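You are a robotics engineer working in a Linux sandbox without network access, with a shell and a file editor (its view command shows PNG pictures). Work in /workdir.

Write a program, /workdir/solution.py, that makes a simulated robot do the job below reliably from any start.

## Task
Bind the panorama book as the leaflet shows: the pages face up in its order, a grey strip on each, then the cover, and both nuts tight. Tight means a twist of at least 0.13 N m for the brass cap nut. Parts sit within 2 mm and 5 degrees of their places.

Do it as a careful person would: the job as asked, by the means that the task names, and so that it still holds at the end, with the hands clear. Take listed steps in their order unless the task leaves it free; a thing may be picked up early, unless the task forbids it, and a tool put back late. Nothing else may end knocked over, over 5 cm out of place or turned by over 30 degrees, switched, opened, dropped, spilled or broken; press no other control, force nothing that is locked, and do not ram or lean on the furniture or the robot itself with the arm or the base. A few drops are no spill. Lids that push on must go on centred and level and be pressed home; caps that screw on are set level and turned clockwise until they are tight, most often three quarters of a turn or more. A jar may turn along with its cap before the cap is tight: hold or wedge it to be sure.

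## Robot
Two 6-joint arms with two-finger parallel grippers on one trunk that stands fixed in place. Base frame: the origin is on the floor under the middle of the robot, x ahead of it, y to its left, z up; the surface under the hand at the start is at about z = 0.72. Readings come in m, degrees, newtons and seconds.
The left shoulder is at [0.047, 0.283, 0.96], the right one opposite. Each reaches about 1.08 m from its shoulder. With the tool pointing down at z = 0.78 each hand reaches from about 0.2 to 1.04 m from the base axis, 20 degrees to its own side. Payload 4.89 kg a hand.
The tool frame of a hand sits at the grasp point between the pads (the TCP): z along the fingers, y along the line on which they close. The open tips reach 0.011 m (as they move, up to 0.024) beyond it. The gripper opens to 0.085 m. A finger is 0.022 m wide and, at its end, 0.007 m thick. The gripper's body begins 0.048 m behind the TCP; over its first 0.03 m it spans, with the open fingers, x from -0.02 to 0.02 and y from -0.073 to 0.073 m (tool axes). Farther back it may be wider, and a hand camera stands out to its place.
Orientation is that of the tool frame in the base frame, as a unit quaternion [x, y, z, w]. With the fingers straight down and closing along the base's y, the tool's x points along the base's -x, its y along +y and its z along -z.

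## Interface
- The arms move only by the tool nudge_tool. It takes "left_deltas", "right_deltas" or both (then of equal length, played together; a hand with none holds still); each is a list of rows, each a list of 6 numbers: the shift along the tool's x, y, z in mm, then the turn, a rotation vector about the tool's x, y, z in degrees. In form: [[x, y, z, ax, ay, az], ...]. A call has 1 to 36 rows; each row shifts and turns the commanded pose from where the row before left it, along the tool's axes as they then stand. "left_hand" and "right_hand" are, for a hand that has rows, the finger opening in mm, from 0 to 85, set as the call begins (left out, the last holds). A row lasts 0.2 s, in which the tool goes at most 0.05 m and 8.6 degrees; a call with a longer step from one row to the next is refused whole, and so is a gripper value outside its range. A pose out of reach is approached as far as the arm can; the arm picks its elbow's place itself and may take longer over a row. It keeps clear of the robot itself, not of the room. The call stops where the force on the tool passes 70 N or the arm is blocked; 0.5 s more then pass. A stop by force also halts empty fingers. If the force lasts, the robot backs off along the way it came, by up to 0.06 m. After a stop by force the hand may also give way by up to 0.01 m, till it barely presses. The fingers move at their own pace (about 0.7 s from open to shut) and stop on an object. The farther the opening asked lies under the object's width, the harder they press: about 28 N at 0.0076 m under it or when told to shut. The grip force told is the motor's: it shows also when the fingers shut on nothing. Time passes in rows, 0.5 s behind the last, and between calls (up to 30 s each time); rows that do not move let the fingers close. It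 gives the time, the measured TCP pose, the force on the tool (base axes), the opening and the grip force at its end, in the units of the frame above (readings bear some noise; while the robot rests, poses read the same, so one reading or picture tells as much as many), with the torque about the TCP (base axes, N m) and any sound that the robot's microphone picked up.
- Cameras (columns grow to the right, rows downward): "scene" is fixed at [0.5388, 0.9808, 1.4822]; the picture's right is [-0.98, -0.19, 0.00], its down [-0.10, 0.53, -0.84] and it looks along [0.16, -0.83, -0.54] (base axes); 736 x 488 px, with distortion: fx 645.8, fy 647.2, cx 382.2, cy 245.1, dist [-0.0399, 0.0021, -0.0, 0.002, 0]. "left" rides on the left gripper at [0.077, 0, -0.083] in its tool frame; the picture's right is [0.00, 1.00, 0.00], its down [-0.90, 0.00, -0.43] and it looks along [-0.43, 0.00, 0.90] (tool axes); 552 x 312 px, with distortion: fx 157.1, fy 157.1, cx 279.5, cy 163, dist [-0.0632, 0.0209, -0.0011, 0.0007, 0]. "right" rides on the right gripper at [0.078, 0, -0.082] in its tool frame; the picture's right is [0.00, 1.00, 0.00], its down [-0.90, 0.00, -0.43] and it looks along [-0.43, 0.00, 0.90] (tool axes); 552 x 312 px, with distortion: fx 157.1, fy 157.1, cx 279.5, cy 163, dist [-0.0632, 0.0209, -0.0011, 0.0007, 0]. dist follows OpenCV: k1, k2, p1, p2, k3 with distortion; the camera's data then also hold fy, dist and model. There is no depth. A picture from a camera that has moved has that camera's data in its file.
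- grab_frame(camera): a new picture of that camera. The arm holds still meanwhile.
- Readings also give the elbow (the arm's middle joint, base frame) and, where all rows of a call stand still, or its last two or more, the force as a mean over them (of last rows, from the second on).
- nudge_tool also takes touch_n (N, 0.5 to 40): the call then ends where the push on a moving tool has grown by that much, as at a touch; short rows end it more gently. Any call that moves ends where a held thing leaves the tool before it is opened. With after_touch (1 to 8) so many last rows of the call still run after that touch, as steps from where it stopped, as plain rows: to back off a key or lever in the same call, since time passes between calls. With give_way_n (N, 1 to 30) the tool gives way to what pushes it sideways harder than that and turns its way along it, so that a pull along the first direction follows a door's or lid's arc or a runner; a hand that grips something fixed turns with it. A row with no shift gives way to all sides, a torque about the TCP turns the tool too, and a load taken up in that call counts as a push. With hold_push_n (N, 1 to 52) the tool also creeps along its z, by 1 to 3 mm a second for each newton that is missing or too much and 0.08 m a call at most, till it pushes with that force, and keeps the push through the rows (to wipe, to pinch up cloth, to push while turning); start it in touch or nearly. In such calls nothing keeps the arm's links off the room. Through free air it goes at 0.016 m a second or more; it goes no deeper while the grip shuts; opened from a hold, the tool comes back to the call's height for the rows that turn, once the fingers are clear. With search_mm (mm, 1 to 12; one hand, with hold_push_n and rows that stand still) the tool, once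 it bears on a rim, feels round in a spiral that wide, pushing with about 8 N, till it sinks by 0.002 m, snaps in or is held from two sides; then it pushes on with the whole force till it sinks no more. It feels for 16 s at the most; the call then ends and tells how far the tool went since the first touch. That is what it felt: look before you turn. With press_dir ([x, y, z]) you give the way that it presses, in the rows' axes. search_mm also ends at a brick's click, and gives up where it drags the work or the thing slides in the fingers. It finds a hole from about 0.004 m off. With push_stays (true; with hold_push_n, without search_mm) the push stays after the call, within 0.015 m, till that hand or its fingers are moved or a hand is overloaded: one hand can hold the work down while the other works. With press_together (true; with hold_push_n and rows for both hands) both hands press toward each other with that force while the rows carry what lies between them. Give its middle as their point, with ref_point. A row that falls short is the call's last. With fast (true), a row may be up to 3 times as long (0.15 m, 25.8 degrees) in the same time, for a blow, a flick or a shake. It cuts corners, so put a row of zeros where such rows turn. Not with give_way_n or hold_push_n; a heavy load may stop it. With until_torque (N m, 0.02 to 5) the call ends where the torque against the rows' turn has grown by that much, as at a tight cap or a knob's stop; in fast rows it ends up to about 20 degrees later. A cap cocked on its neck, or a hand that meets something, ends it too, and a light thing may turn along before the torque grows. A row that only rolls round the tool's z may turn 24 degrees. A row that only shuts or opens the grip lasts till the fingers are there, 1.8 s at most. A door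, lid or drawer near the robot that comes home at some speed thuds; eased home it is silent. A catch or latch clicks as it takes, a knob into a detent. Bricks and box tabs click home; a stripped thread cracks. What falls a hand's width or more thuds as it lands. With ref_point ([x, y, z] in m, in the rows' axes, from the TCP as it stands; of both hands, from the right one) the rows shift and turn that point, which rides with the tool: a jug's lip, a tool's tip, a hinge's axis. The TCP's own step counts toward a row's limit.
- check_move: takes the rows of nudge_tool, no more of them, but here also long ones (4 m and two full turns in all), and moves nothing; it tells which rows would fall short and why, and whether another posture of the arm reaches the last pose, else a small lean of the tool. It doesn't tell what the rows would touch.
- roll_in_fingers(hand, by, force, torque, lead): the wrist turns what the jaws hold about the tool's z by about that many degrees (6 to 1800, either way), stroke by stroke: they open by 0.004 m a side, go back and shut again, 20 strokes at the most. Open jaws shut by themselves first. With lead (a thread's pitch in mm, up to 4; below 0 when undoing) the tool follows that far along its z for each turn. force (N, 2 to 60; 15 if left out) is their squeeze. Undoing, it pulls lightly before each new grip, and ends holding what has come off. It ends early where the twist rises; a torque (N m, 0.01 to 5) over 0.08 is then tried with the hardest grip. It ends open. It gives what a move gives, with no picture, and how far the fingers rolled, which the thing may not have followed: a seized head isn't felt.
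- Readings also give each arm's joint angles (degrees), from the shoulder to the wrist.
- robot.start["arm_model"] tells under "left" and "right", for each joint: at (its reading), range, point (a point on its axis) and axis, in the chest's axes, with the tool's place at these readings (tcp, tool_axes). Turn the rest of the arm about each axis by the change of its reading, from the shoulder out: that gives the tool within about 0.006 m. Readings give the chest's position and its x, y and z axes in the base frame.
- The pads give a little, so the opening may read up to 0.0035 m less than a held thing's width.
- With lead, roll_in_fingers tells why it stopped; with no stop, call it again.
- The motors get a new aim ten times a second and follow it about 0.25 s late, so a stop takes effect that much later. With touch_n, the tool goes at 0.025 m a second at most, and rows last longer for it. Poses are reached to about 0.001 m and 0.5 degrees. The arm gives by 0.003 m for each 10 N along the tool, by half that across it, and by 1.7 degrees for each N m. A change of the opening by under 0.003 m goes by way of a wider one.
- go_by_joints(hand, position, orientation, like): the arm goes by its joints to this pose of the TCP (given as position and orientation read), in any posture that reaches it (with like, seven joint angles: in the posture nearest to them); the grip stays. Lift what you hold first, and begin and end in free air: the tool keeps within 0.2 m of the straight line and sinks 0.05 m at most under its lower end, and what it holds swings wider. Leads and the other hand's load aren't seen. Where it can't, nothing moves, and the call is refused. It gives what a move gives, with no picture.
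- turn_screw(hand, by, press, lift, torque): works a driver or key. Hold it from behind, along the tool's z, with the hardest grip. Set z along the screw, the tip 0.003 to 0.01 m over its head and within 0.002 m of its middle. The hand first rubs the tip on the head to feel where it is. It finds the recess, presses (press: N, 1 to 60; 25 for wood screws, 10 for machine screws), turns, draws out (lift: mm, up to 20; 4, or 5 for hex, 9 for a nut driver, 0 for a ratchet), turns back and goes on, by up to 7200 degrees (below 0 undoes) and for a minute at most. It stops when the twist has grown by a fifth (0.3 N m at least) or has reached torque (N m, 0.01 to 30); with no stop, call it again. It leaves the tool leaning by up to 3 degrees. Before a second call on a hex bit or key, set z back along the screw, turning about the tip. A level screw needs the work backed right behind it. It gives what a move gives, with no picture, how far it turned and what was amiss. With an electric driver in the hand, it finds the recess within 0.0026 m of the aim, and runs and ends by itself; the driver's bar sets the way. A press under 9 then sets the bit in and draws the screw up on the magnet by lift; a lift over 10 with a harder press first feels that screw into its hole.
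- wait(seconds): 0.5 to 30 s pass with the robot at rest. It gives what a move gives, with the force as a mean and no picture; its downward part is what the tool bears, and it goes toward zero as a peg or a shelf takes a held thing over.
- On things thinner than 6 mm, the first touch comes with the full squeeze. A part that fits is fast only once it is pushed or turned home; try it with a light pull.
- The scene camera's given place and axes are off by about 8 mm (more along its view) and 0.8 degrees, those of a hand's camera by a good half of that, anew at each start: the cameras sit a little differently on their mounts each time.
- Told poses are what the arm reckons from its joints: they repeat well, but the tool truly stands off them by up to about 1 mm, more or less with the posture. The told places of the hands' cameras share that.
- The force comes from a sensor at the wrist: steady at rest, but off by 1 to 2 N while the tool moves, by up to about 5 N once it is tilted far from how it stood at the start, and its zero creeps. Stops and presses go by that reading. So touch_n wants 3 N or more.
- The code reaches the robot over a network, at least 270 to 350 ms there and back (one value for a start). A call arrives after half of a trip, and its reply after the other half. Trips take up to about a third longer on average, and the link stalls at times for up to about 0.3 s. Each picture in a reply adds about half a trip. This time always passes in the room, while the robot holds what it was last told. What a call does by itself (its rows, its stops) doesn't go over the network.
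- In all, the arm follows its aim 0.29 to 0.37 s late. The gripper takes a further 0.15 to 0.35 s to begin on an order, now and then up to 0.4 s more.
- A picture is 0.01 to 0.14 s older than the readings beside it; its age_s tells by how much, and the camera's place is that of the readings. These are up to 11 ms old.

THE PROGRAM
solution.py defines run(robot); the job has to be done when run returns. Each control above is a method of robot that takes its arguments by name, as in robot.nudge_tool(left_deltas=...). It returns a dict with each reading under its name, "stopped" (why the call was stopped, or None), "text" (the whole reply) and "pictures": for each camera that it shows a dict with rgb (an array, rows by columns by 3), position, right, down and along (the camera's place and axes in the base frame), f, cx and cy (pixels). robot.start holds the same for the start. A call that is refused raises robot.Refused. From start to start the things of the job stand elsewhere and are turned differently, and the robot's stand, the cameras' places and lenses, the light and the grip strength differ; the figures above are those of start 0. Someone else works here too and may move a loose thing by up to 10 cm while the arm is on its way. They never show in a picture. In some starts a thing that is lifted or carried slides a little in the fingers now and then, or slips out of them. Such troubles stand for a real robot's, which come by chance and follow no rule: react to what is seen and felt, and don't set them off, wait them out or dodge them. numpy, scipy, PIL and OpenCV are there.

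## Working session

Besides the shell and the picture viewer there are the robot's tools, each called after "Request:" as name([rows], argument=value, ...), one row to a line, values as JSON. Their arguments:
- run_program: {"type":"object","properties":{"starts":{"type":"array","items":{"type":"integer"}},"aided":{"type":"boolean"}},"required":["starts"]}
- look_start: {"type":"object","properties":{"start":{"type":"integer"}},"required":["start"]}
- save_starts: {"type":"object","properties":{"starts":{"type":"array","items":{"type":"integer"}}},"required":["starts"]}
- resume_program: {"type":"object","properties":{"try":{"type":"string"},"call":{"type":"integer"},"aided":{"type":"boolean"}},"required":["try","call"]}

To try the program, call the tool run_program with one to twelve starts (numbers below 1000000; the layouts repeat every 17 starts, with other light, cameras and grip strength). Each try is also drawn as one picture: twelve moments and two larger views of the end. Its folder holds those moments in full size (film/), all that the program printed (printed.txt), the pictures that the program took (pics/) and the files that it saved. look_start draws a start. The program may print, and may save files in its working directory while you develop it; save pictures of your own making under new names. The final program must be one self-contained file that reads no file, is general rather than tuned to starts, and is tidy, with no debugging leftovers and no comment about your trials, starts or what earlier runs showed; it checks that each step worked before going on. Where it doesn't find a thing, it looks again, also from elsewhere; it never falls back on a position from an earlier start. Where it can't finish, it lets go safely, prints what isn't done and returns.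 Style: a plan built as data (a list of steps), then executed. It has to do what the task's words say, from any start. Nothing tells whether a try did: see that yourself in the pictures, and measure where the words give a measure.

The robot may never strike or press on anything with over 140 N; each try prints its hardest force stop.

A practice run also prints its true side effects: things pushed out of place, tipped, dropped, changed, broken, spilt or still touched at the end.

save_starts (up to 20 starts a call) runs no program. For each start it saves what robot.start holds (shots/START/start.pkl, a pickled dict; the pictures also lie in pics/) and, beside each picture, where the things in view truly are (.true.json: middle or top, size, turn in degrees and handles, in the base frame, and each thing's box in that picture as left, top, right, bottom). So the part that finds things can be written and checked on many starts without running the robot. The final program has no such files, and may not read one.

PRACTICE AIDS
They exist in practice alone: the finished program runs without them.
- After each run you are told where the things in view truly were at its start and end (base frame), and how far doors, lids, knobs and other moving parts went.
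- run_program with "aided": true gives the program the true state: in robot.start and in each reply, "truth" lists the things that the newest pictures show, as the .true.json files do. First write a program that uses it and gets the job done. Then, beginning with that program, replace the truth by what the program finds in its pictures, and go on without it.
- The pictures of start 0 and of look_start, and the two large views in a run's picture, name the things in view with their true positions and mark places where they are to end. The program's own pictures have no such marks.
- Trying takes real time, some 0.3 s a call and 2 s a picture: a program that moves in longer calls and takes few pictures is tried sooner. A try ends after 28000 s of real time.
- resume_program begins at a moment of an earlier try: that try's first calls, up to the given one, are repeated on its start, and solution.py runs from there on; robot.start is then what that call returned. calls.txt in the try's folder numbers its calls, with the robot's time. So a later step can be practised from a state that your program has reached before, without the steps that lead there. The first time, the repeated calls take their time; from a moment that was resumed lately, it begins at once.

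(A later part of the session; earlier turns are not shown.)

```bash
cd /workdir; sed -n 280,345p src/50_job.py; cat src/40_arm.py
```

```text
    def home_in(self, arm, target, tolerance=0.45):
        """Brings the tool, or the holes of the part that it holds, right over their places."""
        for slack in (0.0, 0.0, 0.1, 0.2, 0.35, 0.5, np.inf):
            view = arm.look()
            hold, points = np.eye(4), [(0, 0, tip_reach(arm.opening))]
            if arm.load:
                self.see_load(arm, view)
                hold, points = arm.load.hold, hole_places(arm.load.kind)
            errors = apply(view.tool @ hold, points) - apply(target, points)
            print("    home", errors.round(1).tolist())  # DEV
            if max(np.linalg.norm(errors[:, :2], axis=1).max(), np.abs(errors[:, 2]).max() - 0.8) < tolerance + slack:
                return
            correction = untwist(inverse(view.tool) @ target @ inverse(hold))
            arm.move(arm.aim @ twist(correction * np.r_[np.where(np.abs(correction[:3]) < 2, 0.7, 1), 0.8, 0.8, 0.8]))

    def pick(self, arm, grasp):
        thing = grasp.thing
        print("pick", thing.kind, arm.side, fmt(thing.pose), "%.2f" % thing.score, "cost %.1f w %.0f/%.0f" % (grasp.cost, grasp.width, grasp.opening), grasp.lands, fmt(inverse(grasp.hold) @ FINGERS_DOWN))  # DEV
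        self.forget_closeups()
        self.travel(arm, arm.drawn_in(grasp.tool @ pose((0, 0, -25))), grasp.opening)
        views = self.scene.masked([arm.look()], thing)
        place = fit_edges(thing.shape, thing.pose, views, thing.shape.play * SLIDING)
        shown, score = rate(Thing(thing.kind, place), views)
        print("  last look", fmt(inverse(thing.pose) @ place), "%.2f %.2f" % (shown, score))  # DEV
        if distance(place, thing.pose) > 3 or (shown > 0.4 and score < 0.5 * min(thing.score, 1)):
            raise Trouble(f"the {thing.kind} part has moved")
        tool = place @ inverse(thing.pose) @ grasp.tool
        self.failures.append(tool)
        if grasp.opening - grasp.width < 5 or grasp.width == STRIP:
            self.home_in(arm, tool @ pose((0, 0, -18)), 0.5)
        else:
            arm.move(tool @ pose((0, 0, -18)))
        growth = tip_reach(grasp.width) - tip_reach(grasp.opening)
        goal = arm.aim @ pose((0, 0, 18))
        touched = arm.feel(goal @ pose((0, 0, growth + 2.5 if grasp.lands else 0)), slow=10)
        print("  feel", touched, fmt(inverse(tool) @ arm.measured()), "growth %.1f" % growth)  # DEV
        if touched:
            goal = arm.measured() @ pose((0, 0, -growth - 0.1))
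            arm.move(goal @ pose((0, 0, -2)))
            arm.aim = arm.measured()
            if (inverse(tool) @ goal)[2, 3] < -growth * (not grasp.lands) - 2.5:
                raise Trouble("the fingers came down on something")
        arm.move(goal)
        arm.grip(grasp.width - SQUEEZE)
        hold = shifted(grasp.hold, (inverse(arm.measured()) @ tool)[:3, 3] * (1, 0, 1))
        print("  grip %.1f" % arm.opening, arm.reading[arm.side + "_grip_force"], fmt(inverse(tool) @ arm.measured()), arm.force.round(1))  # DEV
        arm.load = Load(thing.kind, grasp.width, hold, hold)
        if not arm.holds:
            arm.load = None
            arm.grip(grasp.opening)
            raise Trouble(f"the fingers missed the {thing.kind} part")
        self.scene.things.remove(thing)
        arm.lift(25, step=6.0)
        if grasp.width > STRIP:
            self.see_load(arm, arm.look())
        self.failures.pop()

    def see_load(self, arm, view):
        """Measures how the part lies in the fingers."""
        load = arm.load
        if not arm.holds:
            raise Trouble(f"the {load.kind} part is not in the fingers")
        start = view.tool @ load.anchor
        play = load.shape.play > 0
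        place = fit_edges(load.shape, start, [view], HELD_PLAY * play, (2.5, 2))
# -------------------------------------------------------------------------------------- arms

WRIST_LIMIT = 168.0


class Arm:
    """One arm with its gripper and camera. `aim` follows the pose that the arm is told."""

    def __init__(self, robot, side):
        self.robot, self.side, self.reading = robot, side, robot.start
        model = robot.start["arm_model"][side]
        joints = (np.array(model["point"]) + robot.start["chest position"]) * 1000
        across = np.array(model["axis"][1])
        links = np.diff(joints[2:5], axis=0)
        self.base = joints[0]
        self.span = np.linalg.norm(links - np.outer(links @ across, across), axis=1).sum()
        self.offset = (joints[5] - joints[0]) @ across
        self.wrist_link = abs((joints[6] - joints[5]) @ model["axis"][5])
        self.hand_length = np.linalg.norm((np.array(model["tcp"]) - model["point"][6]) * 1000) + self.wrist_link
        self.aim = self.measured()
        self.camera = Camera(robot.start["pictures"][side], self.aim)
        self.load = None

    def measured(self):
        axes = Rotation.from_quat(self.reading[self.side + "_orientation"]).as_matrix()
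        return pose(np.array(self.reading[self.side + "_position"]) * 1000, axes)

    @property
    def opening(self):
        return self.reading[self.side + "_gripper_width"] * 1000

    @property  # DEV
    def torque(self):  # DEV
        return self.reading[self.side + "_ft_torque"][2]  # DEV
  # DEV
    @property  # DEV
    def force(self):  # DEV
        return np.array(self.reading[self.side + "_wrist_force"])  # DEV
  # DEV
    @property
    def holds(self):
        return bool(self.load) and abs(self.opening - self.load.width) < 3 and self.reading[self.side + "_grip_force"] > 5

    def posture(self, tool):
        """Spare reach, turn of the last joint, bearing of the arm and the two wrist centres."""
        along = tool[:3, 2]
        outer = tool[:3, 3] - self.hand_length * along
        ray = (outer - self.base)[:2]
        bearing = np.arctan2(ray[1], ray[0]) - np.arcsin(self.offset / np.linalg.norm(ray))
        ahead = np.array([np.cos(bearing), np.sin(bearing), 0.0])
        across = np.array([-ahead[1], ahead[0], 0.0])
        link = unit(np.array([-along[2] * across[1], along[2] * across[0],
                              along[0] * across[1] - along[1] * across[0]]))
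        inner = outer - self.wrist_link * link
        spare = self.span - np.hypot((inner - self.base) @ ahead, inner[2] - self.base[2])
        roll = np.degrees(np.arctan2(-link @ tool[:3, 1], -link @ tool[:3, 0]))
        return spare, roll, np.degrees(bearing), inner, outer

    def reaches(self, tool, spare=3.0):
        room, roll = self.posture(tool)[:2]
        return room >= spare and abs(roll) <= WRIST_LIMIT

    def outward(self, point):
        return unit(np.r_[(point - self.base)[:2], 0.0])

    def drawn_in(self, tool, spare=3.0):
        """The pose, moved toward the shoulder as far as it takes to be within reach."""
        for _ in range(4):
            lack = spare - self.posture(tool)[0]
            if lack > 0:
                tool = shifted(tool, -lack * self.outward(tool[:3, 3]))
        return tool

    def between(self, start, end, step, angle):
        """Poses from start to end; the wrist turns the way that its joint allows."""
        ends = []
        for tool in (start, end):
            yaw, lean = yaw_and_lean(tool)
            _, roll, bearing = self.posture(tool)[:3]
            ends.append(np.r_[tool[:3, 3], roll + bearing + wrap(yaw - roll - bearing), lean])
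        change = ends[1] - ends[0]
        swing = np.hypot(change[3], np.degrees(np.linalg.norm(change[4:])))
        count = max(1, int(np.ceil(max(np.linalg.norm(change[:3]) / step, swing / angle))))
        states = (ends[0] + change * i / count for i in range(1, count))
        return [self.drawn_in(tool_pose(s[:3], s[3], s[4:]), 1.0) for s in states] + [end]

    def path(self, *targets, step=44.0):
        poses = [self.aim]
        for target in targets:
            poses += self.between(poses[-1], target, step, 7.5)
        return poses

    def follow(self, path, opening=None, **options):
        """Goes along the poses. Returns why the arm stopped short, or None."""
        if opening is not None:
            options[self.side + "_hand"] = float(np.clip(opening, 0, 85))
        while len(path) > 1:
            part, path = path[:37], path[36:]
            steps = [untwist(inverse(a) @ b) for a, b in zip(part, part[1:])]
            options[self.side + "_deltas"] = [np.r_[s[:3], np.degrees(s[3:])].round(4).tolist() for s in steps]
            self.reading = self.robot.nudge_tool(**options)
            self.aim = part[-1]
            if self.reading["stopped"] or distance(self.measured(), self.aim) > 8:
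                self.aim = self.measured()
                return self.reading["stopped"] or "fell short"
        return None

    def move(self, *targets, opening=None, step=44.0):
        path = self.path(*targets, step=step)
        reason = self.follow(path + path[-1:], opening)
        if reason:
            raise Trouble(f"the {self.side} arm stopped: {reason}")

    def feel(self, target, slow=8.0, force=3.5):
        """Goes straight to the target, the last mm slowly. Tells whether it touched something."""
        way = (target - self.aim)[:3, 3]
        near = shifted(target, -unit(way) * min(slow, np.linalg.norm(way)))
        if self.follow(self.path(near, step=4.0) + self.between(near, target, 1.0, 2.0), touch_n=force) is None:
            return False
        self.aim = shifted(target, unit(way) * (unit(way) @ (self.measured() - target)[:3, 3]))
        return True

    def roll(self, degrees, step, **options):
        """Turns the hand about its own axis. Returns why it stopped short, or None."""
        angles = np.linspace(0, degrees, int(abs(degrees) / step) + 2)
        return self.follow([self.aim @ turn("z", angle) for angle in angles], **options)

    def lift(self, height, step=10.0):
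        self.move(self.drawn_in(shifted(self.aim, UP * height)), step=step)

    def grip(self, opening):
        self.move(opening=opening)

    def look(self):
        picture = self.robot.grab_frame(camera=self.side)["pictures"][self.side]
        view = View(picture, self.camera, self.opening, self.measured()[:3, 3])
        self.aim = self.aim @ twist(0.3 * untwist(inverse(self.aim) @ view.tool))
        return view
```

```bash
cd /workdir; cat src/45_grasps.py; cat src/35_scene.py
```

```text
# ------------------------------------------------------------------------------------ grasps

def gripper_points(opening, closed=None):
    """Points on the gripper's underside in the tool frame, over all the way that its fingers close."""
    closed = opening if closed is None else closed
    tip, half = tip_reach(closed), opening / 2
    finger = np.vstack([lattice(np.linspace(-11, 11, 5), np.linspace(closed / 2, half + 7.5, 4), [tip]),
                        lattice((-11, 0, 11), (half, half + 7.5), (tip - 7, tip - 14)),
                        lattice((-15, 0, 15), (half + 10, half + 20), (tip - 22, tip - 34)),
                        lattice((-20, 20), (12, 42, 73), [-45])])
    return np.vstack([finger, finger * (1, -1, 1), lattice((60, 97), (-20, 0, 20), (-58, -100))])


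def stacked(axes, positions):
    places = np.tile(np.eye(4), (len(axes), 1, 1))
    places[:, :3, :3], places[:, :3, 3] = axes, positions
    return places


class Relief:
    """How high the things on the table stand, mm by mm."""

    ORIGIN, SIZE = np.array([400, -800]), np.array([900, 1600])

    def __init__(self, things):
        heights = np.full(self.SIZE, TABLE, np.float32)
        for thing in things:
            normal = thing.pose[:3, 2]
            for box in thing.shape.solids:
                points = apply(thing.pose, corners(box)) - (*self.ORIGIN, 0)
                low, high = (np.clip(bound[:2].round().astype(int), 0, self.SIZE) for bound in (points.min(0), points.max(0) + 1))
                if np.all(high > low):
                    outline = cv2.convexHull(((points[:, :2] - low)[:, ::-1] * 16).astype(np.int32))
                    inside = cv2.fillConvexPoly(np.zeros(high - low, np.uint8), outline, 1, shift=4)
                    cells = lattice(*map(range, low, high)).reshape(*(high - low), 2)
                    top = np.minimum(points[1, 2] - (cells - points[1, :2]) @ normal[:2] / normal[2], points[:, 2].max())
                    window = heights[low[0]:high[0], low[1]:high[1]]
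                    window[:] = np.maximum(window, inside * top)
        self.maps = {0: heights}

    def room(self, places, points, margin):
        """For each pose, how far the lowest of the points stays above all that is within the margin."""
        if margin not in self.maps:
            disc = np.linalg.norm(lattice(*[range(-margin, margin + 1)] * 2), axis=1) < margin + 0.5
            self.maps[margin] = cv2.dilate(self.maps[0], disc.reshape(2 * margin + 1, -1).astype(np.uint8))
        places = np.float32(places)
        x, y, z = (places[..., axis, :3] @ np.float32(points).T + places[..., axis, 3:] for axis in range(3))
        rows, columns = (np.clip(c - first + 0.5, 0, size - 1).astype(int) for c, first, size in zip((x, y), self.ORIGIN, self.SIZE))
        return (z - self.maps[margin][rows, columns]).min(-1)


@dataclass
class Span:
    """Two opposite edges to take a part by: their y, their heights, and how low the tips should go."""
    sides: tuple
    tops: tuple
    level: float
    cost: float = 0.0


SPANS = {colour: [Span((-Y, Y), (PAGE, HINGE), -1.5), Span((-Y, 10), (PAGE, PAGE), HINGE, 1.0)] for colour in PAGE_ORDER}
SPANS.update(strip=[Span((-8, 8), (STRIP, STRIP), -1.5)], cover=[Span((-Y, Y), (COVER, COVER), -1.5)],
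             nut=[Span((-NUT_RADIUS, NUT_RADIUS), (NUT, NUT), 3.0)])
# The gap between a pad and the part on the way down, the margin kept to other things, and the cost.
APPROACHES = ((5.0, 4, 0.0), (3.0, 2, 0.8), (1.5, 1, 2.5), (1.2, 0, 6.0))


@dataclass
class Grasp:
    """A way to take a thing. `lands` tells if the tips go down on something, `hold` is the thing's pose in the tool frame."""
    thing: Thing
    tool: np.ndarray
    width: float
    opening: float
    lands: bool
    cost: float
    hold: np.ndarray


def grasps(thing, relief):
    """The ways to take a thing by two opposite edges without touching others."""
    if thing.kind == "nut":
        grid = lattice([0], range(0, 360, 10), (0, -6, 6, -12, 12), range(-40, 41, 8), [0])
    else:
        rolls = np.r_[0, -5, 5, -10, 10, np.degrees(np.arctan2(-thing.pose[2, 1], thing.pose[2, 2])) * np.array([0.75, 1])]
        grid = lattice(range(-60, 61, 5), [0], rolls, range(-40, 41, 8), (0, 180))
    offset, spin, roll, pitch, flip = grid.T
    spun = Rotation.from_euler("z", spin, degrees=True)
    axes = (spun * Rotation.from_euler("XYZ", np.c_[roll, pitch, flip], degrees=True)).as_matrix() @ FINGERS_DOWN[:3, :3]
    along = axes[:, :, 2]
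    lean = np.degrees(np.arccos(np.clip(-along @ thing.pose[2, :3], -1, 1)))
    corner = np.abs(np.tan(np.radians(pitch))) * (thing.kind != "nut")
    found = []
    for span, (gap, margin, tightness) in itertools.product(SPANS[thing.kind], APPROACHES):
        def point(y, z):
            return spun.apply(np.c_[offset, np.full((len(offset), 2), (y, z))])

        middle = point(np.mean(span.sides), (np.mean(span.tops) + max(span.level, 0)) / 2)

        def depth(y, z):
            return np.sum((point(y, z) - middle) * along, 1)

        if span.level == HINGE:
            wanted = depth(span.sides[1], HINGE) - 11 * corner - (gap + 7.5) * np.sin(np.radians(np.maximum(-roll, 0)))
        else:
            wanted = np.maximum(*(depth(y, span.level) for y in span.sides)) - 7 * corner
        widths = np.ptp(span.sides) * np.cos(np.radians(roll)) + (min(span.tops) - max(span.level, 0)) * np.abs(np.sin(np.radians(roll)))
        reached, room, tools = wanted.copy(), np.zeros(len(grid)), np.zeros((len(grid), 4, 4))
        for width in np.unique(widths):
            chosen = np.flatnonzero((widths == width) & (lean < 45))
            points = gripper_points(width + 2 * gap, width)
            for _ in range(3):
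                reached[chosen] += np.minimum(room[chosen], 0) / np.cos(np.radians(lean[chosen]))
                tools[chosen] = thing.pose @ stacked(axes[chosen], middle[chosen] + (reached[chosen, None] - tip_reach(width)) * along[chosen])
                room[chosen] = relief.room(tools[chosen], points, margin)
        bites = np.array([(reached + 7 * corner - depth(y, top)) * -along[:, 2] for y, top in zip(span.sides, span.tops)])
        bite = bites.min(0) / (2.5 if thing.kind == "nut" else 1)
        costs = (span.cost + tightness + (offset / 32) ** 2 + (pitch / 22) ** 2 + (lean / 40) ** 2 + np.minimum((roll / 7) ** 2, 5 + np.abs(roll) / 8)
                 + 0.8 * np.maximum(3.3 - bite, 0) ** 2)
        for k in np.flatnonzero((lean < 45) & (room > -0.2) & (bite > 1.0) & (bites.max(0) < 32)):
            found.append(Grasp(thing, tools[k], widths[k], widths[k] + 2 * gap, room[k] < 1 or span.level == HINGE, costs[k],
                               inverse(tools[k]) @ thing.pose @ turn("z", spin[k])))
    return found


def pinches(thing, relief):
    """The ways to take a strip that leans on something by its faces, which sets it on edge."""
    if thing.kind != "strip" or abs(thing.pose[2, 1]) < 0.4:
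        return []
    side, found = np.sign(thing.pose[2, 1]), []
    for offset, flip, (gap, margin, tightness) in itertools.product(range(-50, 51, 10), (0, 180), APPROACHES):
        edge = pose(apply(thing.pose, (offset, 8 * side, 0))) @ turn("z", heading(thing.pose)) @ pose((0, -4 * side, 1))
        tool = edge @ pose((0, 0, tip_reach(STRIP) - 8)) @ turn("z", flip) @ FINGERS_DOWN
        raised = max(0.0, -relief.room(tool, gripper_points(8 + 2 * gap, 6), margin))
        if raised < 6:
            tool = shifted(tool, UP * raised)
            upright = edge @ turn("x", 90 * side) @ pose((-offset, -8 * side, -STRIP / 2))
            cost = 3 + tightness + (offset / 32) ** 2 + raised / 3
            found.append(Grasp(thing, tool, STRIP, 8 + 2 * gap, raised > 0, cost, inverse(tool) @ upright))
    return found


def finger_zone(kind):
    """Points on the ground beside a part that must be free if it is to be taken by its middle."""
    half = SHAPES[kind].corners[:, 1].max()
    return lattice(range(-15, 16, 5), np.r_[half:half + 16:4, -half:-half - 16:-4], [0])


def measure_anew(guess, views):
    """As measure, but also trying what the guess is easily mistaken for."""
    def likelihood(candidate):
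        return candidate.score - 0.002 * slope(candidate.pose) + 0.12 * (candidate.kind == "rest")

    thing = measure(guess, views)
    kind, rivals = thing.kind, []
    if kind in ("cover", "book") or (kind in PAGE_ORDER and thing.score < 0.6):
        rivals.append(Thing(kind, thing.pose @ turn("z", 180)))
    if kind in RESTS:
        rivals += [Thing(other, thing.pose @ pose((0, y, 0))) for other in RESTS for y in (-10, 10) if other != kind]
    if thing.score < 0.75 and thing.shape.play[3]:
        level = levelled(thing.pose, thing.pose[2, 3] + 3)
        rivals += [Thing(kind, level @ turn("x", roll)) for roll in (-50, -22, 22, 50)]
        rivals += [Thing(kind, thing.pose @ pose((x, 0, 0))) for x in ((-30, -15, 0, 15, 30) if kind == "strip" else (0,))]
    return max([thing] + [measure(rival, views) for rival in rivals], key=likelihood)


class Chart:
    """What the views show, laid out on level planes over the table, one map for each colour."""

    CELL, MARGIN, BORDER = 2.0, 280.0, 115

    def __init__(self, views):
        places = np.array([view.pose[:2, 3] for view in views])
        self.views, self.planes = views, {}
        self.origin = places.min(0) - self.MARGIN
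        self.size = np.ceil((np.ptp(places, axis=0) + 2 * self.MARGIN) / self.CELL).astype(int)
        self.cells = self.origin + self.CELL * lattice(*map(range, self.size)).reshape(*self.size, 2)
        self.open = np.ones(self.size, np.uint8)

    def pixels(self, points):
        return ((points[..., :2] - self.origin) / self.CELL)[..., ::-1]

    def plane(self, height):
        if height not in self.planes:
            maps, total = np.zeros((len(LAYER), *self.size), np.float32), np.zeros(self.size, np.float32)
            for view in self.views:
                corner = ((view.pose[:2, 3] - self.MARGIN - self.origin) / self.CELL).astype(int)
                window = tuple(slice(c, c + int(2 * self.MARGIN / self.CELL)) for c in corner)
                cells = self.cells[window]
                pixels = view.project(np.dstack([cells, np.full(cells.shape[:2], height)])).astype(np.float32)
                slant = np.linalg.norm(cells - view.pose[:2, 3], axis=2) / (view.pose[2, 3] - height)
                weight = (sample(view.clear, pixels) * np.exp(-3 * slant ** 2)).astype(np.float32)
                total[window] += weight
                for layer, colour in zip(maps, np.split(view.layers, len(LAYER))):
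                    layer[window] += weight * sample(colour, pixels)
            self.planes[height] = maps / (255 * (total + 1e-3))
        return self.planes[height] * self.open

    def close(self, thing):
        """Takes the thing's patch out of the maps."""
        cv2.fillConvexPoly(self.open, cv2.convexHull(self.pixels(footprint(thing, 2)).round().astype(np.int32)), 0)

    def table(self):
        """A map of as much of the table as the views show: how far inside its edge each cell lies."""
        ground = cv2.blur(self.plane(TABLE)[LAYER["ground"]], (3, 3)) > 0.6
        ground = cv2.morphologyEx(ground.astype(np.uint8), cv2.MORPH_OPEN, np.ones((9, 9), np.uint8))
        parts = cv2.findContours(cv2.dilate(ground, np.ones((41, 41), np.uint8)), cv2.RETR_EXTERNAL, cv2.CHAIN_APPROX_NONE)[0]
        ground &= cv2.fillPoly(np.zeros_like(ground), [max(parts, key=cv2.contourArea)], 1)
        top = cv2.fillConvexPoly(np.zeros_like(ground), cv2.convexHull(cv2.findNonZero(ground)), 1)
        return cv2.distanceTransform(top, cv2.DIST_L2, 3) * self.CELL

    def best_guess(self, kind, levels=None):
        """The level pose at which a kind of thing matches the maps best."""
        shape, best = SHAPES[kind], Thing(kind, np.eye(4))
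        width = np.ptp(shape.points, axis=0)[:2].min()
        stride = 1 if kind in ("strip", "nut") else 3 if kind in RESTS else 2
        yaws = {"nut": (0,), "leaflet": range(-120, -59, 2)}.get(kind, range(0, 180 if shape.half_turn else 360, 4))
        for level in levels or shape.levels:
            maps = self.plane(TABLE + min((0, 5, 13, 22, 33, 44, 55, 66), key=lambda z: abs(z - level - np.median(shape.spots[:, 2]))))
            around = cv2.blur(maps[shape.layer[0]], (int(width / self.CELL) + 3,) * 2)[::stride, ::stride]
            seeds = np.argwhere(around > min(0.6 * around.max(), 0.4)) * stride
            if around.max() < 0.06:
                continue
            maps = np.pad(maps, ((0, 0), (0, self.BORDER), (0, self.BORDER)))
            steps = np.array([maps.shape[2], 1])
            for yaw, narrowing in itertools.product(yaws, (1, 0.7) if shape.play[3] and level else (1,)):
                offsets = (apply(turn("z", yaw), shape.spots * (1, narrowing, 1))[:, :2] / self.CELL).round().astype(int)
                spots = offsets @ steps + shape.spot_layer * maps[0].size
                scores = maps.ravel()[(seeds @ steps)[:, None] + spots] @ np.float32(shape.spot_weight)
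                if scores.max() > best.score:
                    place = pose(np.r_[self.cells[tuple(seeds[scores.argmax()])], TABLE + level]) @ turn("z", yaw)
                    best = Thing(kind, place, scores.max())
        return best


def footprint(thing, margin=0.0):
    points = thing.shape.corners
    return apply(thing.pose, points + margin * np.sign(points - points.mean(0)) * (1, 1, 0))


def overlap(thing, other):
    """The share of a thing's rim that lies over or under the other thing."""
    points = apply(inverse(other.pose) @ thing.pose, thing.shape.spots[thing.shape.inside])[:, :2]
    box = other.shape.corners[:, :2]
    return np.mean(np.all((points > box.min(0)) & (points < box.max(0)), 1))


def lies_on(upper, lower):
    points = apply(inverse(upper.pose) @ lower.pose, lower.shape.face)
    under = np.all(np.abs(points[:, :2]) < upper.shape.corners[:, :2].max(0) - 0.5, 1)
    return under.sum() > 1 and points[under, 2].mean() < 2.8


def apart(thing, other):
    return np.linalg.norm(thing.centre - other.centre)


# Kinds that are searched for together, how many of them at most, and the match that is enough.
SEARCH = (((*PAGE_ORDER, "cover"), 6, 0.5), (("strip",), 6, 0.25), (("nut",), 3, 0.4), (RESTS, 4, 0.35))
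HIDING = {"book": (np.eye(4), (-HALF_LENGTH, HALF_LENGTH, -HALF_WIDTH, HALF_WIDTH, 0, POST + 4)),
          "leaflet": (turn("x", -25), (-225, 225, -5, 10, -5, 310))}


class Scene:
    """The things on the table, as last seen."""

    def __init__(self, views):
        self.things, self.fixed, self.stack = [], {}, []
        self.overview = Chart(views)
        self.table = self.overview.table()
        for kind in ("leaflet", "book"):
            shown = self.masked(views)
            chart, found = Chart(shown), []
            for _ in range(2):
                guess = chart.best_guess(kind)
                if guess.score > 0.3:
                    found.append(measure_anew(guess, shown))
                    chart.close(guess)
            if any(thing.score > 0.45 for thing in found):
                self.fixed[kind] = max(found, key=lambda thing: thing.score)

    @property
    def level(self):
        """How high the bound parts stand on the back cover."""
        return sum(RISE[thing.kind] for thing in self.stack)

    def of_kind(self, *kinds):
        return [thing for thing in self.things if thing.kind in kinds]

    def lying_on(self, thing):
        return [other for other in self.of_kind(*RISE) if other is not thing and lies_on(other, thing)]

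    def inside_table(self, points):
        return sample(self.table, self.overview.pixels(points))

    def masked(self, views, subject=None):
        """The views, less what lies off the table, the leaflet and, unless the subject lies on it, the book."""
        masked = []
        for view in views:
            rays = view.camera.rays @ view.pose[:3, :3].T
            ground = view.pose[:3, 3] + rays * (view.pose[2, 3] - TABLE) / np.maximum(-rays[..., 2:], 1e-3)
            hidden = self.inside_table(ground) < 3
            for kind, thing in self.fixed.items():
                if not (kind == "book" and subject and overlap(subject, thing)):
                    hidden |= view.shows(thing.pose @ HIDING[kind][0], HIDING[kind][1])
            masked.append(view.without(hidden))
        return masked

    def update(self, views):
        """Checks the known things against the views and adds what else they show."""
        views = self.masked(views)
        chart, things = Chart(views), []
        for kinds, count, enough in SEARCH:
            sure, doubtful, unseen = [], [], []
            for thing in (thing for thing in self.things if thing.kind in kinds):
                shown, score = rate(thing, views)
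                if shown < 0.6:
                    unseen.append(thing)
                elif score > (0.7 * thing.score if thing.kind in RESTS else 0.68):
                    sure.append(thing)
                elif score > 0.6 * enough:
                    doubtful.append(measure(thing, views, 0.5))
            for thing in sure + unseen:
                chart.close(thing)
            known = sure + unseen + [thing for thing in things if thing.kind == "yellow" and "nut" in kinds]
            sure += self.search(chart, kinds, count - len(sure), enough, known, [thing.kind for thing in sure + self.stack])
            for thing in [thing for thing in doubtful if thing.score > 0.8 * enough] + unseen:
                if not any(overlap(thing, other) > 0.5 if kinds[0] not in PAGE_ORDER else other.kind == thing.kind for other in sure):
                    sure.append(thing)
                    chart.close(thing)
            things += sure
        self.things = things

    def review(self, thing, views):
        """Takes in close views of a thing and of what lies round it."""
        if overlap(thing, self.fixed["book"]):
            self.things.remove(thing)
            self.search_book(thing, self.masked(views, thing))
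        self.update(views)
        found = min(self.of_kind(thing.kind), key=lambda other: apart(other, thing), default=None)
        if found and apart(found, thing) < 50:
            seen = measure_anew(found, self.masked(views, found))
            found.pose, found.score, found.closeups = seen.pose, seen.score, views
            if found.score < 0.2:
                self.things.remove(found)

    def search_book(self, guess, views):
        """Looks for a part that should lie on the book or half on it."""
        known = [thing for thing in self.things + self.stack[-1:] if thing.kind == guess.kind]
        seen = measure_anew(guess, views)
        if seen.score < 0.6:
            chart = Chart(views)
            for thing in known:
                chart.close(thing)
            guess = chart.best_guess(guess.kind, (BED + self.level, BED + (self.level + POST) / 2, BED + POST))
            if guess.score > 0.15:
                seen = max(seen, measure_anew(guess, views), key=lambda thing: thing.score)
        if seen.score > 0.35 and all(apart(seen, thing) > 6 for thing in known):
            self.things.append(seen)

    def search(self, chart, kinds, count, enough, known, settled):
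        """Up to `count` more things of these kinds, the best matches first."""
        single = kinds[0] in PAGE_ORDER
        guesses = {kind: chart.best_guess(kind) for kind in kinds if not (single and kind in settled)}
        found = []
        for _ in range(count + 3):
            guess = max(guesses.values(), key=lambda thing: thing.score, default=None)
            if guess is None or guess.score < 0.15 or len(found) >= count:
                break
            thing = measure_anew(guess, chart.views)
            if thing.score > enough and all(overlap(thing, other) < (0.1 if thing.kind == "nut" else 0.6) for other in known + found):
                found.append(thing)
                chart.close(thing)
                if single:
                    del guesses[thing.kind]
            elif single:
                del guesses[guess.kind]
                continue
            else:
                chart.close(guess)
            guesses = {kind: chart.best_guess(kind) if overlap(old, guess) > 0.1 or not single else old
                       for kind, old in guesses.items()}
        return found
```

```bash
cd /workdir; cat src/30_shapes.py; cat dev/rl.py dev/lg.sh dev/mk.py dev/rec.py
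```

```text
# ------------------------------------------------------------------------------------ shapes
# A part's frame lies in the middle of its underside: x along its length, y toward its holes.

HALF_LENGTH, HALF_WIDTH = 70.0, 28.0
HOLE_X, HOLE_Y, HOLE_RADIUS = 45.0, 20.0, 3.25
PAGE, HINGE, STRIP, COVER, NUT = 5.5, 2.0, 3.5, 4.0, 11.5
NUT_RADIUS, POST_RADIUS, POST = 9.0, 2.5, 39.0
BED = 20.0
BOARD, RAIL = 8.0, 17.0
RESTS = ("rest", "short rest")
RISE = {"strip": STRIP, "cover": COVER, "nut": 0.0, **dict.fromkeys(PAGE_ORDER, HINGE)}
SLIDING = np.array([1, 1, 0, 0, 0, 1])
OPPONENTS = np.array([(1, -1, 0), (0, -1, 1), (0.13, 0.13, 0.13)]).T


def line(colour, start, end, z, drop=0.0, rim=True, spacing=7.0):
    """Edge points, with the named colour to the left of the way from start to end.

    A row holds: point, direction, outward normal, height of the side that shares its colour, radius (of an
    upright rod), colour layer, and whether the colour ends there.
    """
    start, end = np.r_[start, z][:3], np.r_[end, z][:3]
    count = max(5, round(np.linalg.norm(end - start) / spacing))
    along = unit(end - start)
    return [np.r_[start + (end - start) * (k + 0.5) / count, along, unit(np.cross(along, UP)), drop, 0, LAYER[colour], rim]
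            for k in range(count)]


def chain(colour, points, z, drop=0.0, **options):
    return [row for a, b in zip(points, points[1:]) for row in line(colour, a, b, z, drop, **options)]


def frame(colour, x, y0, y1, z, drop=0.0, **options):
    return chain(colour, [(-x, y0), (x, y0), (x, y1), (-x, y1), (-x, y0)], z, drop, **options)


def circle(colour, centre, radius, z, drop=0.0, count=8, rim=True):
    """Edge points round a disc, or round a hole if the radius is negative."""
    angles = np.arange(count) * 2 * np.pi / count
    return [np.r_[np.r_[centre, z] + radius * out, np.cross(UP, out), out, drop, 0, LAYER[colour], rim]
            for out in np.c_[np.cos(angles), np.sin(angles), 0 * angles]]


def holes(colour, y, z):
    return [row for x in (-HOLE_X, HOLE_X) for row in circle(colour, (x, y), -HOLE_RADIUS, z, rim=False)]


def posts(level=0.0):
    sides = [np.r_[x, HOLE_Y, z, UP, 0, 0, 0, 0, side * POST_RADIUS, LAYER["brass"], 0]
             for x in (-HOLE_X, HOLE_X) for side in (-1, 1) for z in np.linspace(level + 4, POST - 1, 14)]
    return sides + [row for x in (-HOLE_X, HOLE_X) for row in circle("brass", (x, HOLE_Y), POST_RADIUS, POST, rim=False)]


class Shape:
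    """What is known of a kind of thing: its solids, its edges and how it may lie."""

    def __init__(self, solids, edges, levels, play, marks=(), insets=(2.5,), ground="ground", half_turn=False):
        self.solids, self.levels, self.half_turn = solids, levels, half_turn
        self.play = np.r_[play[:3], np.radians(play[3:])]
        self.set_edges(edges)
        points, outward, layer = self.points[self.rim], self.outward[self.rim], self.layer[self.rim]
        inside = np.vstack([points - inset * outward for inset in insets])
        outside = np.vstack([points + (inset + 2) * outward for inset in insets])
        layer = np.tile(layer, len(insets))
        spots = [(inside, layer, 1.0), (inside, LAYER[ground], -0.7), (outside, layer, -0.6)]
        spots += [(np.linspace(a, b, 8), LAYER[colour], weight) for colour, a, b, weight in marks]
        self.spots = np.vstack([p for p, _, _ in spots])
        self.spot_layer = np.hstack([np.broadcast_to(k, len(p)) for p, k, _ in spots])
        self.spot_weight = np.hstack([np.full(len(p), w) for p, _, w in spots]) / len(inside)
        self.inside = slice(len(inside))
        self.corners = np.vstack([corners(box) for box in solids])
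        self.top = self.corners[:, 2].max()

    def set_edges(self, edges):
        rows = np.array(edges)
        self.points, self.along, self.outward = rows[:, 0:3], rows[:, 3:6], rows[:, 6:9]
        self.drop, self.radius, self.layer, self.rim = rows[:, 9], rows[:, 10], rows[:, 11].astype(int), rows[:, 12] > 0

    @cached_property
    def face(self):
        """Points all over the top."""
        return np.vstack([lattice(*(np.linspace(a + 1, b - 1, int(b - a) // 4 + 1) for a, b in (box[0:2], box[2:4])), [box[5]])
                          for box in self.solids])

    @property
    def sole(self):
        return self.face * (1, 1, 0)

    def outline(self, place, view):
        """The edge points that make the shape's outline in a view, and their outward normals."""
        sight = apply(inverse(place), view.pose[:3, 3]) - self.points
        outward = self.outward + np.sign(self.radius)[:, None] * unit(np.cross(sight, UP))
        lit = self.rim & (self.outward @ place[2, :3] > 0.35)
        lowered = np.where(lit, self.points[:, 2], self.drop) * (np.sum(sight * self.outward, 1) > 0)
        return self.points + np.abs(self.radius)[:, None] * outward - lowered[:, None] * UP, outward


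LOOSE = dict(levels=(1, 9, 18), play=(4, 4, 5, 12, 5, 4))
X, Y = HALF_LENGTH, HALF_WIDTH


def page_shape(colour):
    edges = (frame(colour, X, -Y, 10, PAGE, PAGE / 2) + holes("white", HOLE_Y, HINGE)
             + chain("white", [(X, 10), (X, Y), (-X, Y), (-X, 10)], HINGE)
             + frame(colour, 62, -23, 5, PAGE, rim=False, spacing=12))
    return Shape([(-X, X, -Y, 10, 0, PAGE), (-X, X, 10, Y, 0, HINGE)], edges, **LOOSE)


def rest_shape(half):
    return Shape([(-75, 75, -half, half, 0, BOARD)] + [(x - 4, x + 4, -half, half, BOARD, RAIL) for x in (-56, 56)],
                 frame("wood", 75, -half, half, BOARD, BOARD, spacing=12), (0,), (4, 4, 0, 0, 0, 3),
                 [(colour, (x, -half + 22, BOARD), (x, half - 22, BOARD), weight)
                  for x in (-45, -15, 15, 45) for colour, weight in (("wood", 1.5), ("table", -1.5))],
                 insets=(3, 10), ground="table", half_turn=True)


SHAPES = {colour: page_shape(colour) for colour in PAGE_ORDER}
SHAPES["strip"] = Shape([(-X, X, -8, 8, 0, STRIP)], frame("grey", X, -8, 8, STRIP, spacing=5.5) + holes("grey", 0, STRIP),
                        marks=[("grey", (x, -0.5, STRIP), (x, 0.5, STRIP), -0.2) for x in (-HOLE_X, HOLE_X)], half_turn=True, **LOOSE)
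SHAPES["cover"] = Shape([(-X, X, -Y, Y, 0, COVER)], frame("leather", X, -Y, Y, COVER, COVER) + holes("leather", HOLE_Y, COVER),
                        marks=[("leather", (-40, y, COVER), (40, y, COVER), np.sign(y)) for y in (-11, -7, 9, 13)], **LOOSE)
SHAPES["nut"] = Shape([(-NUT_RADIUS, NUT_RADIUS, -NUT_RADIUS, NUT_RADIUS, 0, NUT)],
                      circle("brass", (0, 0), NUT_RADIUS - 0.7, NUT, count=24), (0, 8), (3, 3, 0, 0, 0, 0), insets=(3,))
SHAPES["book"] = Shape([(-X - 11, X + 11, -35, 35, -BED, 0), (-X - 11, -X, -35, 35, 0, 10), (X, X + 11, -35, 35, 0, 10)]
                       + [(x - 2.5, x + 2.5, HOLE_Y - 2.5, HOLE_Y + 2.5, 0, POST) for x in (-HOLE_X, HOLE_X)],
                       frame("leather", X, -Y, Y, 0, COVER / 2) + posts(), (BED,), (3, 3, 1, 0, 0, 3),
                       [("wood", (x, -25, 6), (x, 25, 6), 1) for x in (-76, 76)]
                       + [("brass", (x, HOLE_Y, POST - 9), (x, HOLE_Y, POST - 1), 3) for x in (-HOLE_X, HOLE_X)], ground="table")
SHAPES["rest"] = rest_shape(125)
SHAPES["short rest"] = rest_shape(115)
SHAPES["leaflet"] = Shape([(-215, 215, z * 0.47 - 4, 190, 0, z + 15) for z in range(0, 260, 15)], line("white", (-210, 0), (210, 0), 0, spacing=12), (0,), (8, 4, 0, 0, 0, 2), insets=(4,))


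@dataclass(eq=False)
class Thing:
    kind: str
    pose: np.ndarray
    score: float = 0.0
    closeups: tuple = ()

    @property
    def shape(self):
        return SHAPES[self.kind]

    @property
    def centre(self):
        return apply(self.pose, (0, 0, self.shape.top / 2))

    def seen_by(self, camera):
        return any(view.camera is camera for view in self.closeups)


# ------------------------------------------------------------------------- finding the things

def best_views(thing, views, count=4):
    """The views that show most of a thing, from nearest by, each with a weight."""
    points = apply(thing.pose, thing.shape.points)
    rated = []
    for view in views:
        shown = sample(view.clear, view.project(points)[None]).mean()
        sight = view.pose[:3, 3] - points.mean(0)
        if shown > 0.3 and np.hypot(*sight[:2]) < 60 + 1.3 * sight[2]:
            rated.append((shown * sight[2] / np.linalg.norm(sight) ** 2, view))
    return sorted(rated, key=lambda pair: -pair[0])[:count]


def spot_values(shape, places, rated):
    """For each of several poses and each spot of the shape: how well it is seen, and in its colour."""
    points = np.einsum("pij,nj->pni", places[:, :3, :3], shape.spots) + places[:, None, :3, 3]
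    seen = coloured = 0.0
    for weight, view in rated:
        pixels = view.project(points)
        shown = weight * sample(view.clear, pixels)
        seen, coloured = seen + shown, coloured + shown * view.colour_at(pixels, shape.spot_layer)
    return seen / rated[0][0], coloured / (seen + 0.02 * rated[0][0])


def rate(thing, views):
    """How much of the thing the views can show, and how well that matches (1 at best)."""
    rated = best_views(thing, views)
    if not rated:
        return 0.0, 0.0
    shape = thing.shape
    seen, values = (row[0] for row in spot_values(shape, thing.pose[None], rated))
    shown = np.mean(seen[shape.inside] > 0.3)
    return shown, values @ shape.spot_weight / max(shown, 0.5)


def settle(thing, views, play, rounds=10):
    """Moves a thing to where its colours match best, by random search."""
    rated, shape = best_views(thing, views), thing.shape
    if not rated:
        return thing
    chance = np.random.default_rng(0)
    mean = np.zeros(6)
    for _ in range(rounds):
        trials = mean + play * np.r_[np.zeros((1, 6)), chance.normal(size=(59, 6))]
        places = np.tile(np.eye(4), (len(trials), 1, 1))
        places[:, :3, :3], places[:, :3, 3] = Rotation.from_rotvec(trials[:, 3:]).as_matrix(), trials[:, :3]
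        places = thing.pose @ places
        lowest = (places[:, 2, :3] @ shape.corners.T).min(1) + places[:, 2, 3]
        scores = spot_values(shape, places, rated)[1] @ shape.spot_weight - 0.03 * np.maximum(0, TABLE - 1 - lowest)
        elite = trials[np.argsort(-scores)[:10]]
        play = 0.45 * play + 0.55 * np.sqrt(np.mean((elite - (mean + elite.mean(0)) / 2) ** 2, 0))
        mean = elite.mean(0)
    return Thing(thing.kind, thing.pose @ twist(mean))


def find_edges(shape, place, view, reach):
    """Points of the shape's outline, where the picture shows them, their normals and weights."""
    points, outward = shape.outline(place, view)
    places, normals = edge_normals(lambda p: view.project(apply(place, p)), points, shape.along, outward)
    steps = np.arange(-reach - 2, reach + 2.01, 0.5)
    pixels = places[:, None] + steps[:, None] * normals[:, None]
    shades = sample(view.rgb, pixels, cv2.INTER_CUBIC)
    shades /= shades.mean(1, keepdims=True) + 4
    change = np.linalg.norm((shades[:, 6:-2] - shades[:, 2:-6]) @ OPPONENTS, axis=2)
    colour = view.colour_at(pixels, shape.layer[:, None])
    ending = np.where(shape.rim[:, None], np.maximum(colour[:, :-8] - colour[:, 8:], 0), 0.7)
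    nearness = np.exp(-0.5 * (steps[4:-4] / reach) ** 2)
    best = (np.sqrt(change) * ending * nearness).argmax(1)
    rows = np.arange(len(best))
    found = peak(change * (np.abs(np.arange(change.shape[1]) - best[:, None]) <= 2))
    weights = ending[rows, best] * np.minimum(change[rows, best] / 0.12, 1) * (np.abs(steps[4] + 0.5 * found) < reach - 0.4)
    places = places + (steps[4] + 0.5 * found)[:, None] * normals
    weights *= sample(view.clear, places[None])[0] > 0.99
    keep = weights > 0.2
    return points[keep], places[keep], normals[keep], weights[keep]


def fit_edges(shape, place, views, play=None, reaches=(4, 2.5, 2)):
    """The pose, near the given one, at which the shape's edges lie on those in the pictures."""
    play = shape.play if play is None else play
    state = np.zeros(6)
    for reach in reaches:
        found = [(view, *find_edges(shape, place @ twist(state * play), view, reach)) for view in views]

        def misfit(x):
            moved = place @ twist(x * play)
            gaps = [weights * tamed(np.sum((view.project(apply(moved, points)) - places) * normals, 1) / (0.25 * reach))
                    for view, points, places, normals, weights in found]
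            return np.hstack([gap * np.sqrt(25 / max(len(gap), 25)) for gap in gaps] + [x / 2])

        state = least_squares(misfit, state, max_nfev=12).x
    return place @ twist(state * play)


def edges_met(shape, place, view):
    """How many of the shape's edge points lie right on an edge in the picture."""
    points, places, normals, weights = find_edges(shape, place, view, 2)
    return weights @ np.exp(-(np.sum((view.project(apply(place, points)) - places) * normals, 1) / 0.6) ** 2)


def measure(thing, views, spread=1.0):
    """The thing as the views show it, searched for round the given pose."""
    if spread:
        thing = settle(thing, views, thing.shape.play * spread)
    shape, chosen = thing.shape, [view for _, view in best_views(thing, views)]
    place = fit_edges(shape, thing.pose, chosen)
    if shape.play[3] and apply(place, shape.corners * (1, 1, 0))[:, 2].max() < TABLE + 4:
        place = fit_edges(shape, levelled(place, TABLE), chosen, shape.play * SLIDING)
    thing = Thing(thing.kind, place)
    thing.score = rate(thing, views)[1]
    return thing
from ds import *
def runlog(d):
    d=d if d.startswith('/') else sorted(glob.glob('/workdir/runs/'+d+'*'))[0]
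    L=pickle.load(open(d+'/rec.pkl','rb')); fs=sorted(f for f in glob.glob(d+'/pics/*.png') if not os.path.basename(f).startswith('000_'))
    idx=[n for n,l in enumerate(L) if l[0]=='grab_frame']
    if len(fs)>len(idx): fs=fs[len(L[0][2]['pictures']):]
    return d,L,dict(zip(idx,fs))
def show(d,calls,crop=(130,430,20,312),k=2,n=3,name='a'):
    d,L,P=runlog(d); I=[]
    for c in calls:
        c=max(i for i in P if i<=c); im=cv2.resize(rd(P[c])[crop[2]:crop[3],crop[0]:crop[1]],None,fx=k,fy=k,interpolation=cv2.INTER_CUBIC)
        im=(255*(im/255.)**0.75).astype(np.uint8); cv2.putText(im,str(c),(4,18),0,0.6,(0,255,255),2); I.append(im)
    save(name,grid(I,n))
def calls(d,a,b):
    d,L,P=runlog(d)
    for n in range(a,min(b+1,len(L))):
        name,k,r,_=L[n]
        if name=='grab_frame': print(n,'look',k['camera']); continue
        h=k.get('hand') or ('left' if 'left_deltas' in k else 'right'); D=np.array(k.get(h+'_deltas',[[0]*6]))
        print(n,name[:5],h[0],len(D),D.sum(0).round(1),{a:b for a,b in k.items() if 'deltas' not in a},'t%.1f'%r['t'],(np.array(r[h+'_position'])*1000).round(1),'w%.1f g%.0f'%(r[h+'_gripper_width']*1000,r[h+'_grip_force']),r[h+'_wrist_force'],(r['stopped'] or '')[:60])
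if __name__=='__main__':
    if sys.argv[1]=='show': show(sys.argv[2],list(map(int,sys.argv[3:])))
    if sys.argv[1]=='full': show(sys.argv[2],list(map(int,sys.argv[3:])),(0,552,0,312),1.4,2)
    if sys.argv[1]=='truth':
        d,L,P=runlog(sys.argv[2])
        for c in map(int,sys.argv[3:]):
            c=max(i for i in P if i<=c); print(c,[(k[:5],*(x.round().astype(int).tolist()),round(t['yaw']),round(t['tilt'])) for k,x,t in truth_of(L[c][2].get('truth') or []) if k not in RESTS+('leaflet',)])
    if sys.argv[1]=='calls': calls(sys.argv[2],int(sys.argv[3]),int(sys.argv[4]))
def ckload(d,call=None):
    C=pickle.load(open(d+'/ck.pkl','rb')); n=max([k for k in C if call is None or k<=call] or [min(C)]); return n,pickle.loads(C[n])
_ns={}; exec(open('/workdir/dev/rec.py').read().split('_CK={}')[1].split('_run=run')[0],globals())
class FakeRobot: pass
def jobat(d,call=None):
    d,L,P=runlog(d); n,ck=ckload(d,call); r=FakeRobot(); r.start=L[0][2]; job=restore(r,ck); cams={a.side:a.camera for a in job.arms}
    def view(c):
        h=L[c][1]['camera']; p=dict(L[c][2]['pictures'][h]); p['rgb']=rd(P[c]); last=next(L[i][2] for i in range(c,-1,-1) if 'left_position' in L[i][2])
        v=View(p,cams[h],last[h+'_gripper_width']*1000,meas(last,h)[:3,3]); v.call=c; v.side=h; return v
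    return job,view,L,P
#!/bin/bash
# lg.sh RUN [from to]: brief or full log
d=$(ls -d /workdir/runs/$1* | head -1)
if [ -z "$2" ]; then grep -E 'TROUBLE|drag |put down|pick |Stop|bound|Error|search|survey' $d/out.txt | sed -E 's/\| [-0-9. ]+\)/)/g; s/\.[0-9]+//g' | cut -c1-${W:-105}
else awk -F'[][]' -v a=$2 -v b=$3 '$2>=a && $2<=b' $d/out.txt | cut -c1-${W:-190}; fi
"""mk.py [run call] [extra.py]: builds solution.py; with run+call it resumes from that checkpoint."""
import sys,glob,pickle,base64,zlib
a=sys.argv[1:]; s=''.join(open(f).read() for f in sorted(glob.glob('/workdir/src/*.py')))
extra=[x for x in a if x.endswith('.py')]; a=[x for x in a if not x.endswith('.py')]
if a==['final']:
    s=''.join(l for l in s.splitlines(True) if not l.rstrip().endswith('# DEV'))
    while '\n\n\n\n' in s: s=s.replace('\n\n\n\n','\n\n\n')
else:
    if a:
        C=pickle.load(open(sorted(glob.glob('/workdir/runs/'+a[0]+'*'))[0]+'/ck.pkl','rb'))
        s+='\nimport base64,zlib,pickle\nCK=pickle.loads(zlib.decompress(base64.b64decode(%r)))\n'%base64.b64encode(zlib.compress(C[int(a[1])]))
        s+='def run(robot):\n    execute(restore(robot,CK),PLAN[CK["index"]:])\n'
    for x in extra: s+=open('/workdir/dev/'+x).read()
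    s+=open('/workdir/dev/rec.py').read()
open('/workdir/solution.py','w').write(s); compile(s,'solution.py','exec')

# ---- DEV ----
import pickle as _pk, time as _tm, sys as _sys, traceback as _tb
np.set_printoptions(precision=2,suppress=True,linewidth=200,legacy='1.25')
class Rec:
    def __init__(s,r):
        s._r=r; s.start=r.start; s.Refused=r.Refused; s.log=[('start',{},s._strip(r.start),'')]; s.tag=''; s.truth={}; s._note(r.start)
    def _note(s,r):
        for t in r.get('truth') or []: s.truth[(t['name'],tuple(t['centre']))]=t
    def _strip(s,r):
        r=dict(r); r['pictures']={c:{k:v for k,v in p.items() if k!='rgb'} for c,p in (r.get('pictures') or {}).items()}; return r
    def __getattr__(s,n):
        f=getattr(s._r,n)
        def g(**k):
            r=f(**k); s._note(r); s.log.append((n,k,s._strip(r),s.tag)); return r
        return g
_CK={}
def checkpoint(job,step):
    sc=job.scene; n=len(job.robot.log)-1; print('== step',*step.values())
    if sc is None: return
    T=lambda L:[(t.kind,t.pose,t.score) for t in L]
    _CK[n]=_pk.dumps(dict(step=step,index=next((i for i,p in enumerate(PLAN) if p is step),None),
        arms={a.side:({k:(vars(v) if k=='load' and v else v) for k,v in vars(a).items() if k not in('robot','camera','reading')},{k:v for k,v in vars(a.camera).items() if k!='rays'}) for a in job.arms},
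        nuts={k:sc.stack.index(v) for k,v in job.nuts.items()}, job={k:v for k,v in vars(job).items() if k not in('robot','arms','scene','nuts')}, stack=T(sc.stack),
        things=T(sc.things),fixed={k:(t.kind,t.pose,t.score) for k,t in sc.fixed.items()},origin=sc.overview.origin,table=np.minimum(sc.table,255).astype(np.uint8)))
def restore(robot,ck):
    job=Binder.__new__(Binder); job.robot=robot; job.failures=[]; job.surveys=1; vars(job).update({k:v for k,v in ck['job'].items() if k!='level'}); job.arms=[]
    for side,(av,cv) in ck['arms'].items():
        a=Arm.__new__(Arm); a.load=None; vars(a).update(av); a.robot=robot; a.reading=robot.start
        if a.load: a.load=Load(**a.load)
        a.camera=Camera(dict(position=(0,0,0),right=(1,0,0),down=(0,1,0),along=(0,0,1),f=cv['focal'][0],fy=cv['focal'][1],cx=cv['centre'][0],cy=cv['centre'][1],dist=cv['dist'],rgb=np.zeros(cv['shape'])),np.eye(4)); vars(a.camera).update(cv); job.arms.append(a)
    sc=job.scene=Scene.__new__(Scene); sc.stack=[Thing(*t) for t in ck['stack']]; sc.things=[Thing(*t) for t in ck['things']]; sc.fixed={k:Thing(*t) for k,t in ck['fixed'].items()}
    job.nuts={k:sc.stack[v] for k,v in ck.get('nuts',{}).items()}
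    sc.overview=Chart.__new__(Chart); sc.overview.origin=ck['origin']; sc.table=ck['table'].astype(np.float32)
    return job
_run=run
def run(robot):
    rec=Rec(robot); out=_sys.stdout; f=open('out.txt','w'); t0=_tm.time(); c0=_tm.process_time()
    class W:
        def write(s,t): f.write(t if t=='\n' or t==' ' or not s.nl else '[%d] '%(len(rec.log)-1)+t); s.nl=t.endswith('\n')
        def flush(s): pass
        nl=True
    _sys.stdout=W()
    try: _run(rec)
    except SystemExit: pass
    except Exception: f.write(_tb.format_exc())
    finally:
        _sys.stdout=out; f.close(); _pk.dump(rec.log,open('rec.pkl','wb')); _pk.dump(_CK,open('ck.pkl','wb'))
        print(open('out.txt').read()[-150:],'real %.0f cpu %.0f'%(_tm.time()-t0,_tm.process_time()-c0))
```

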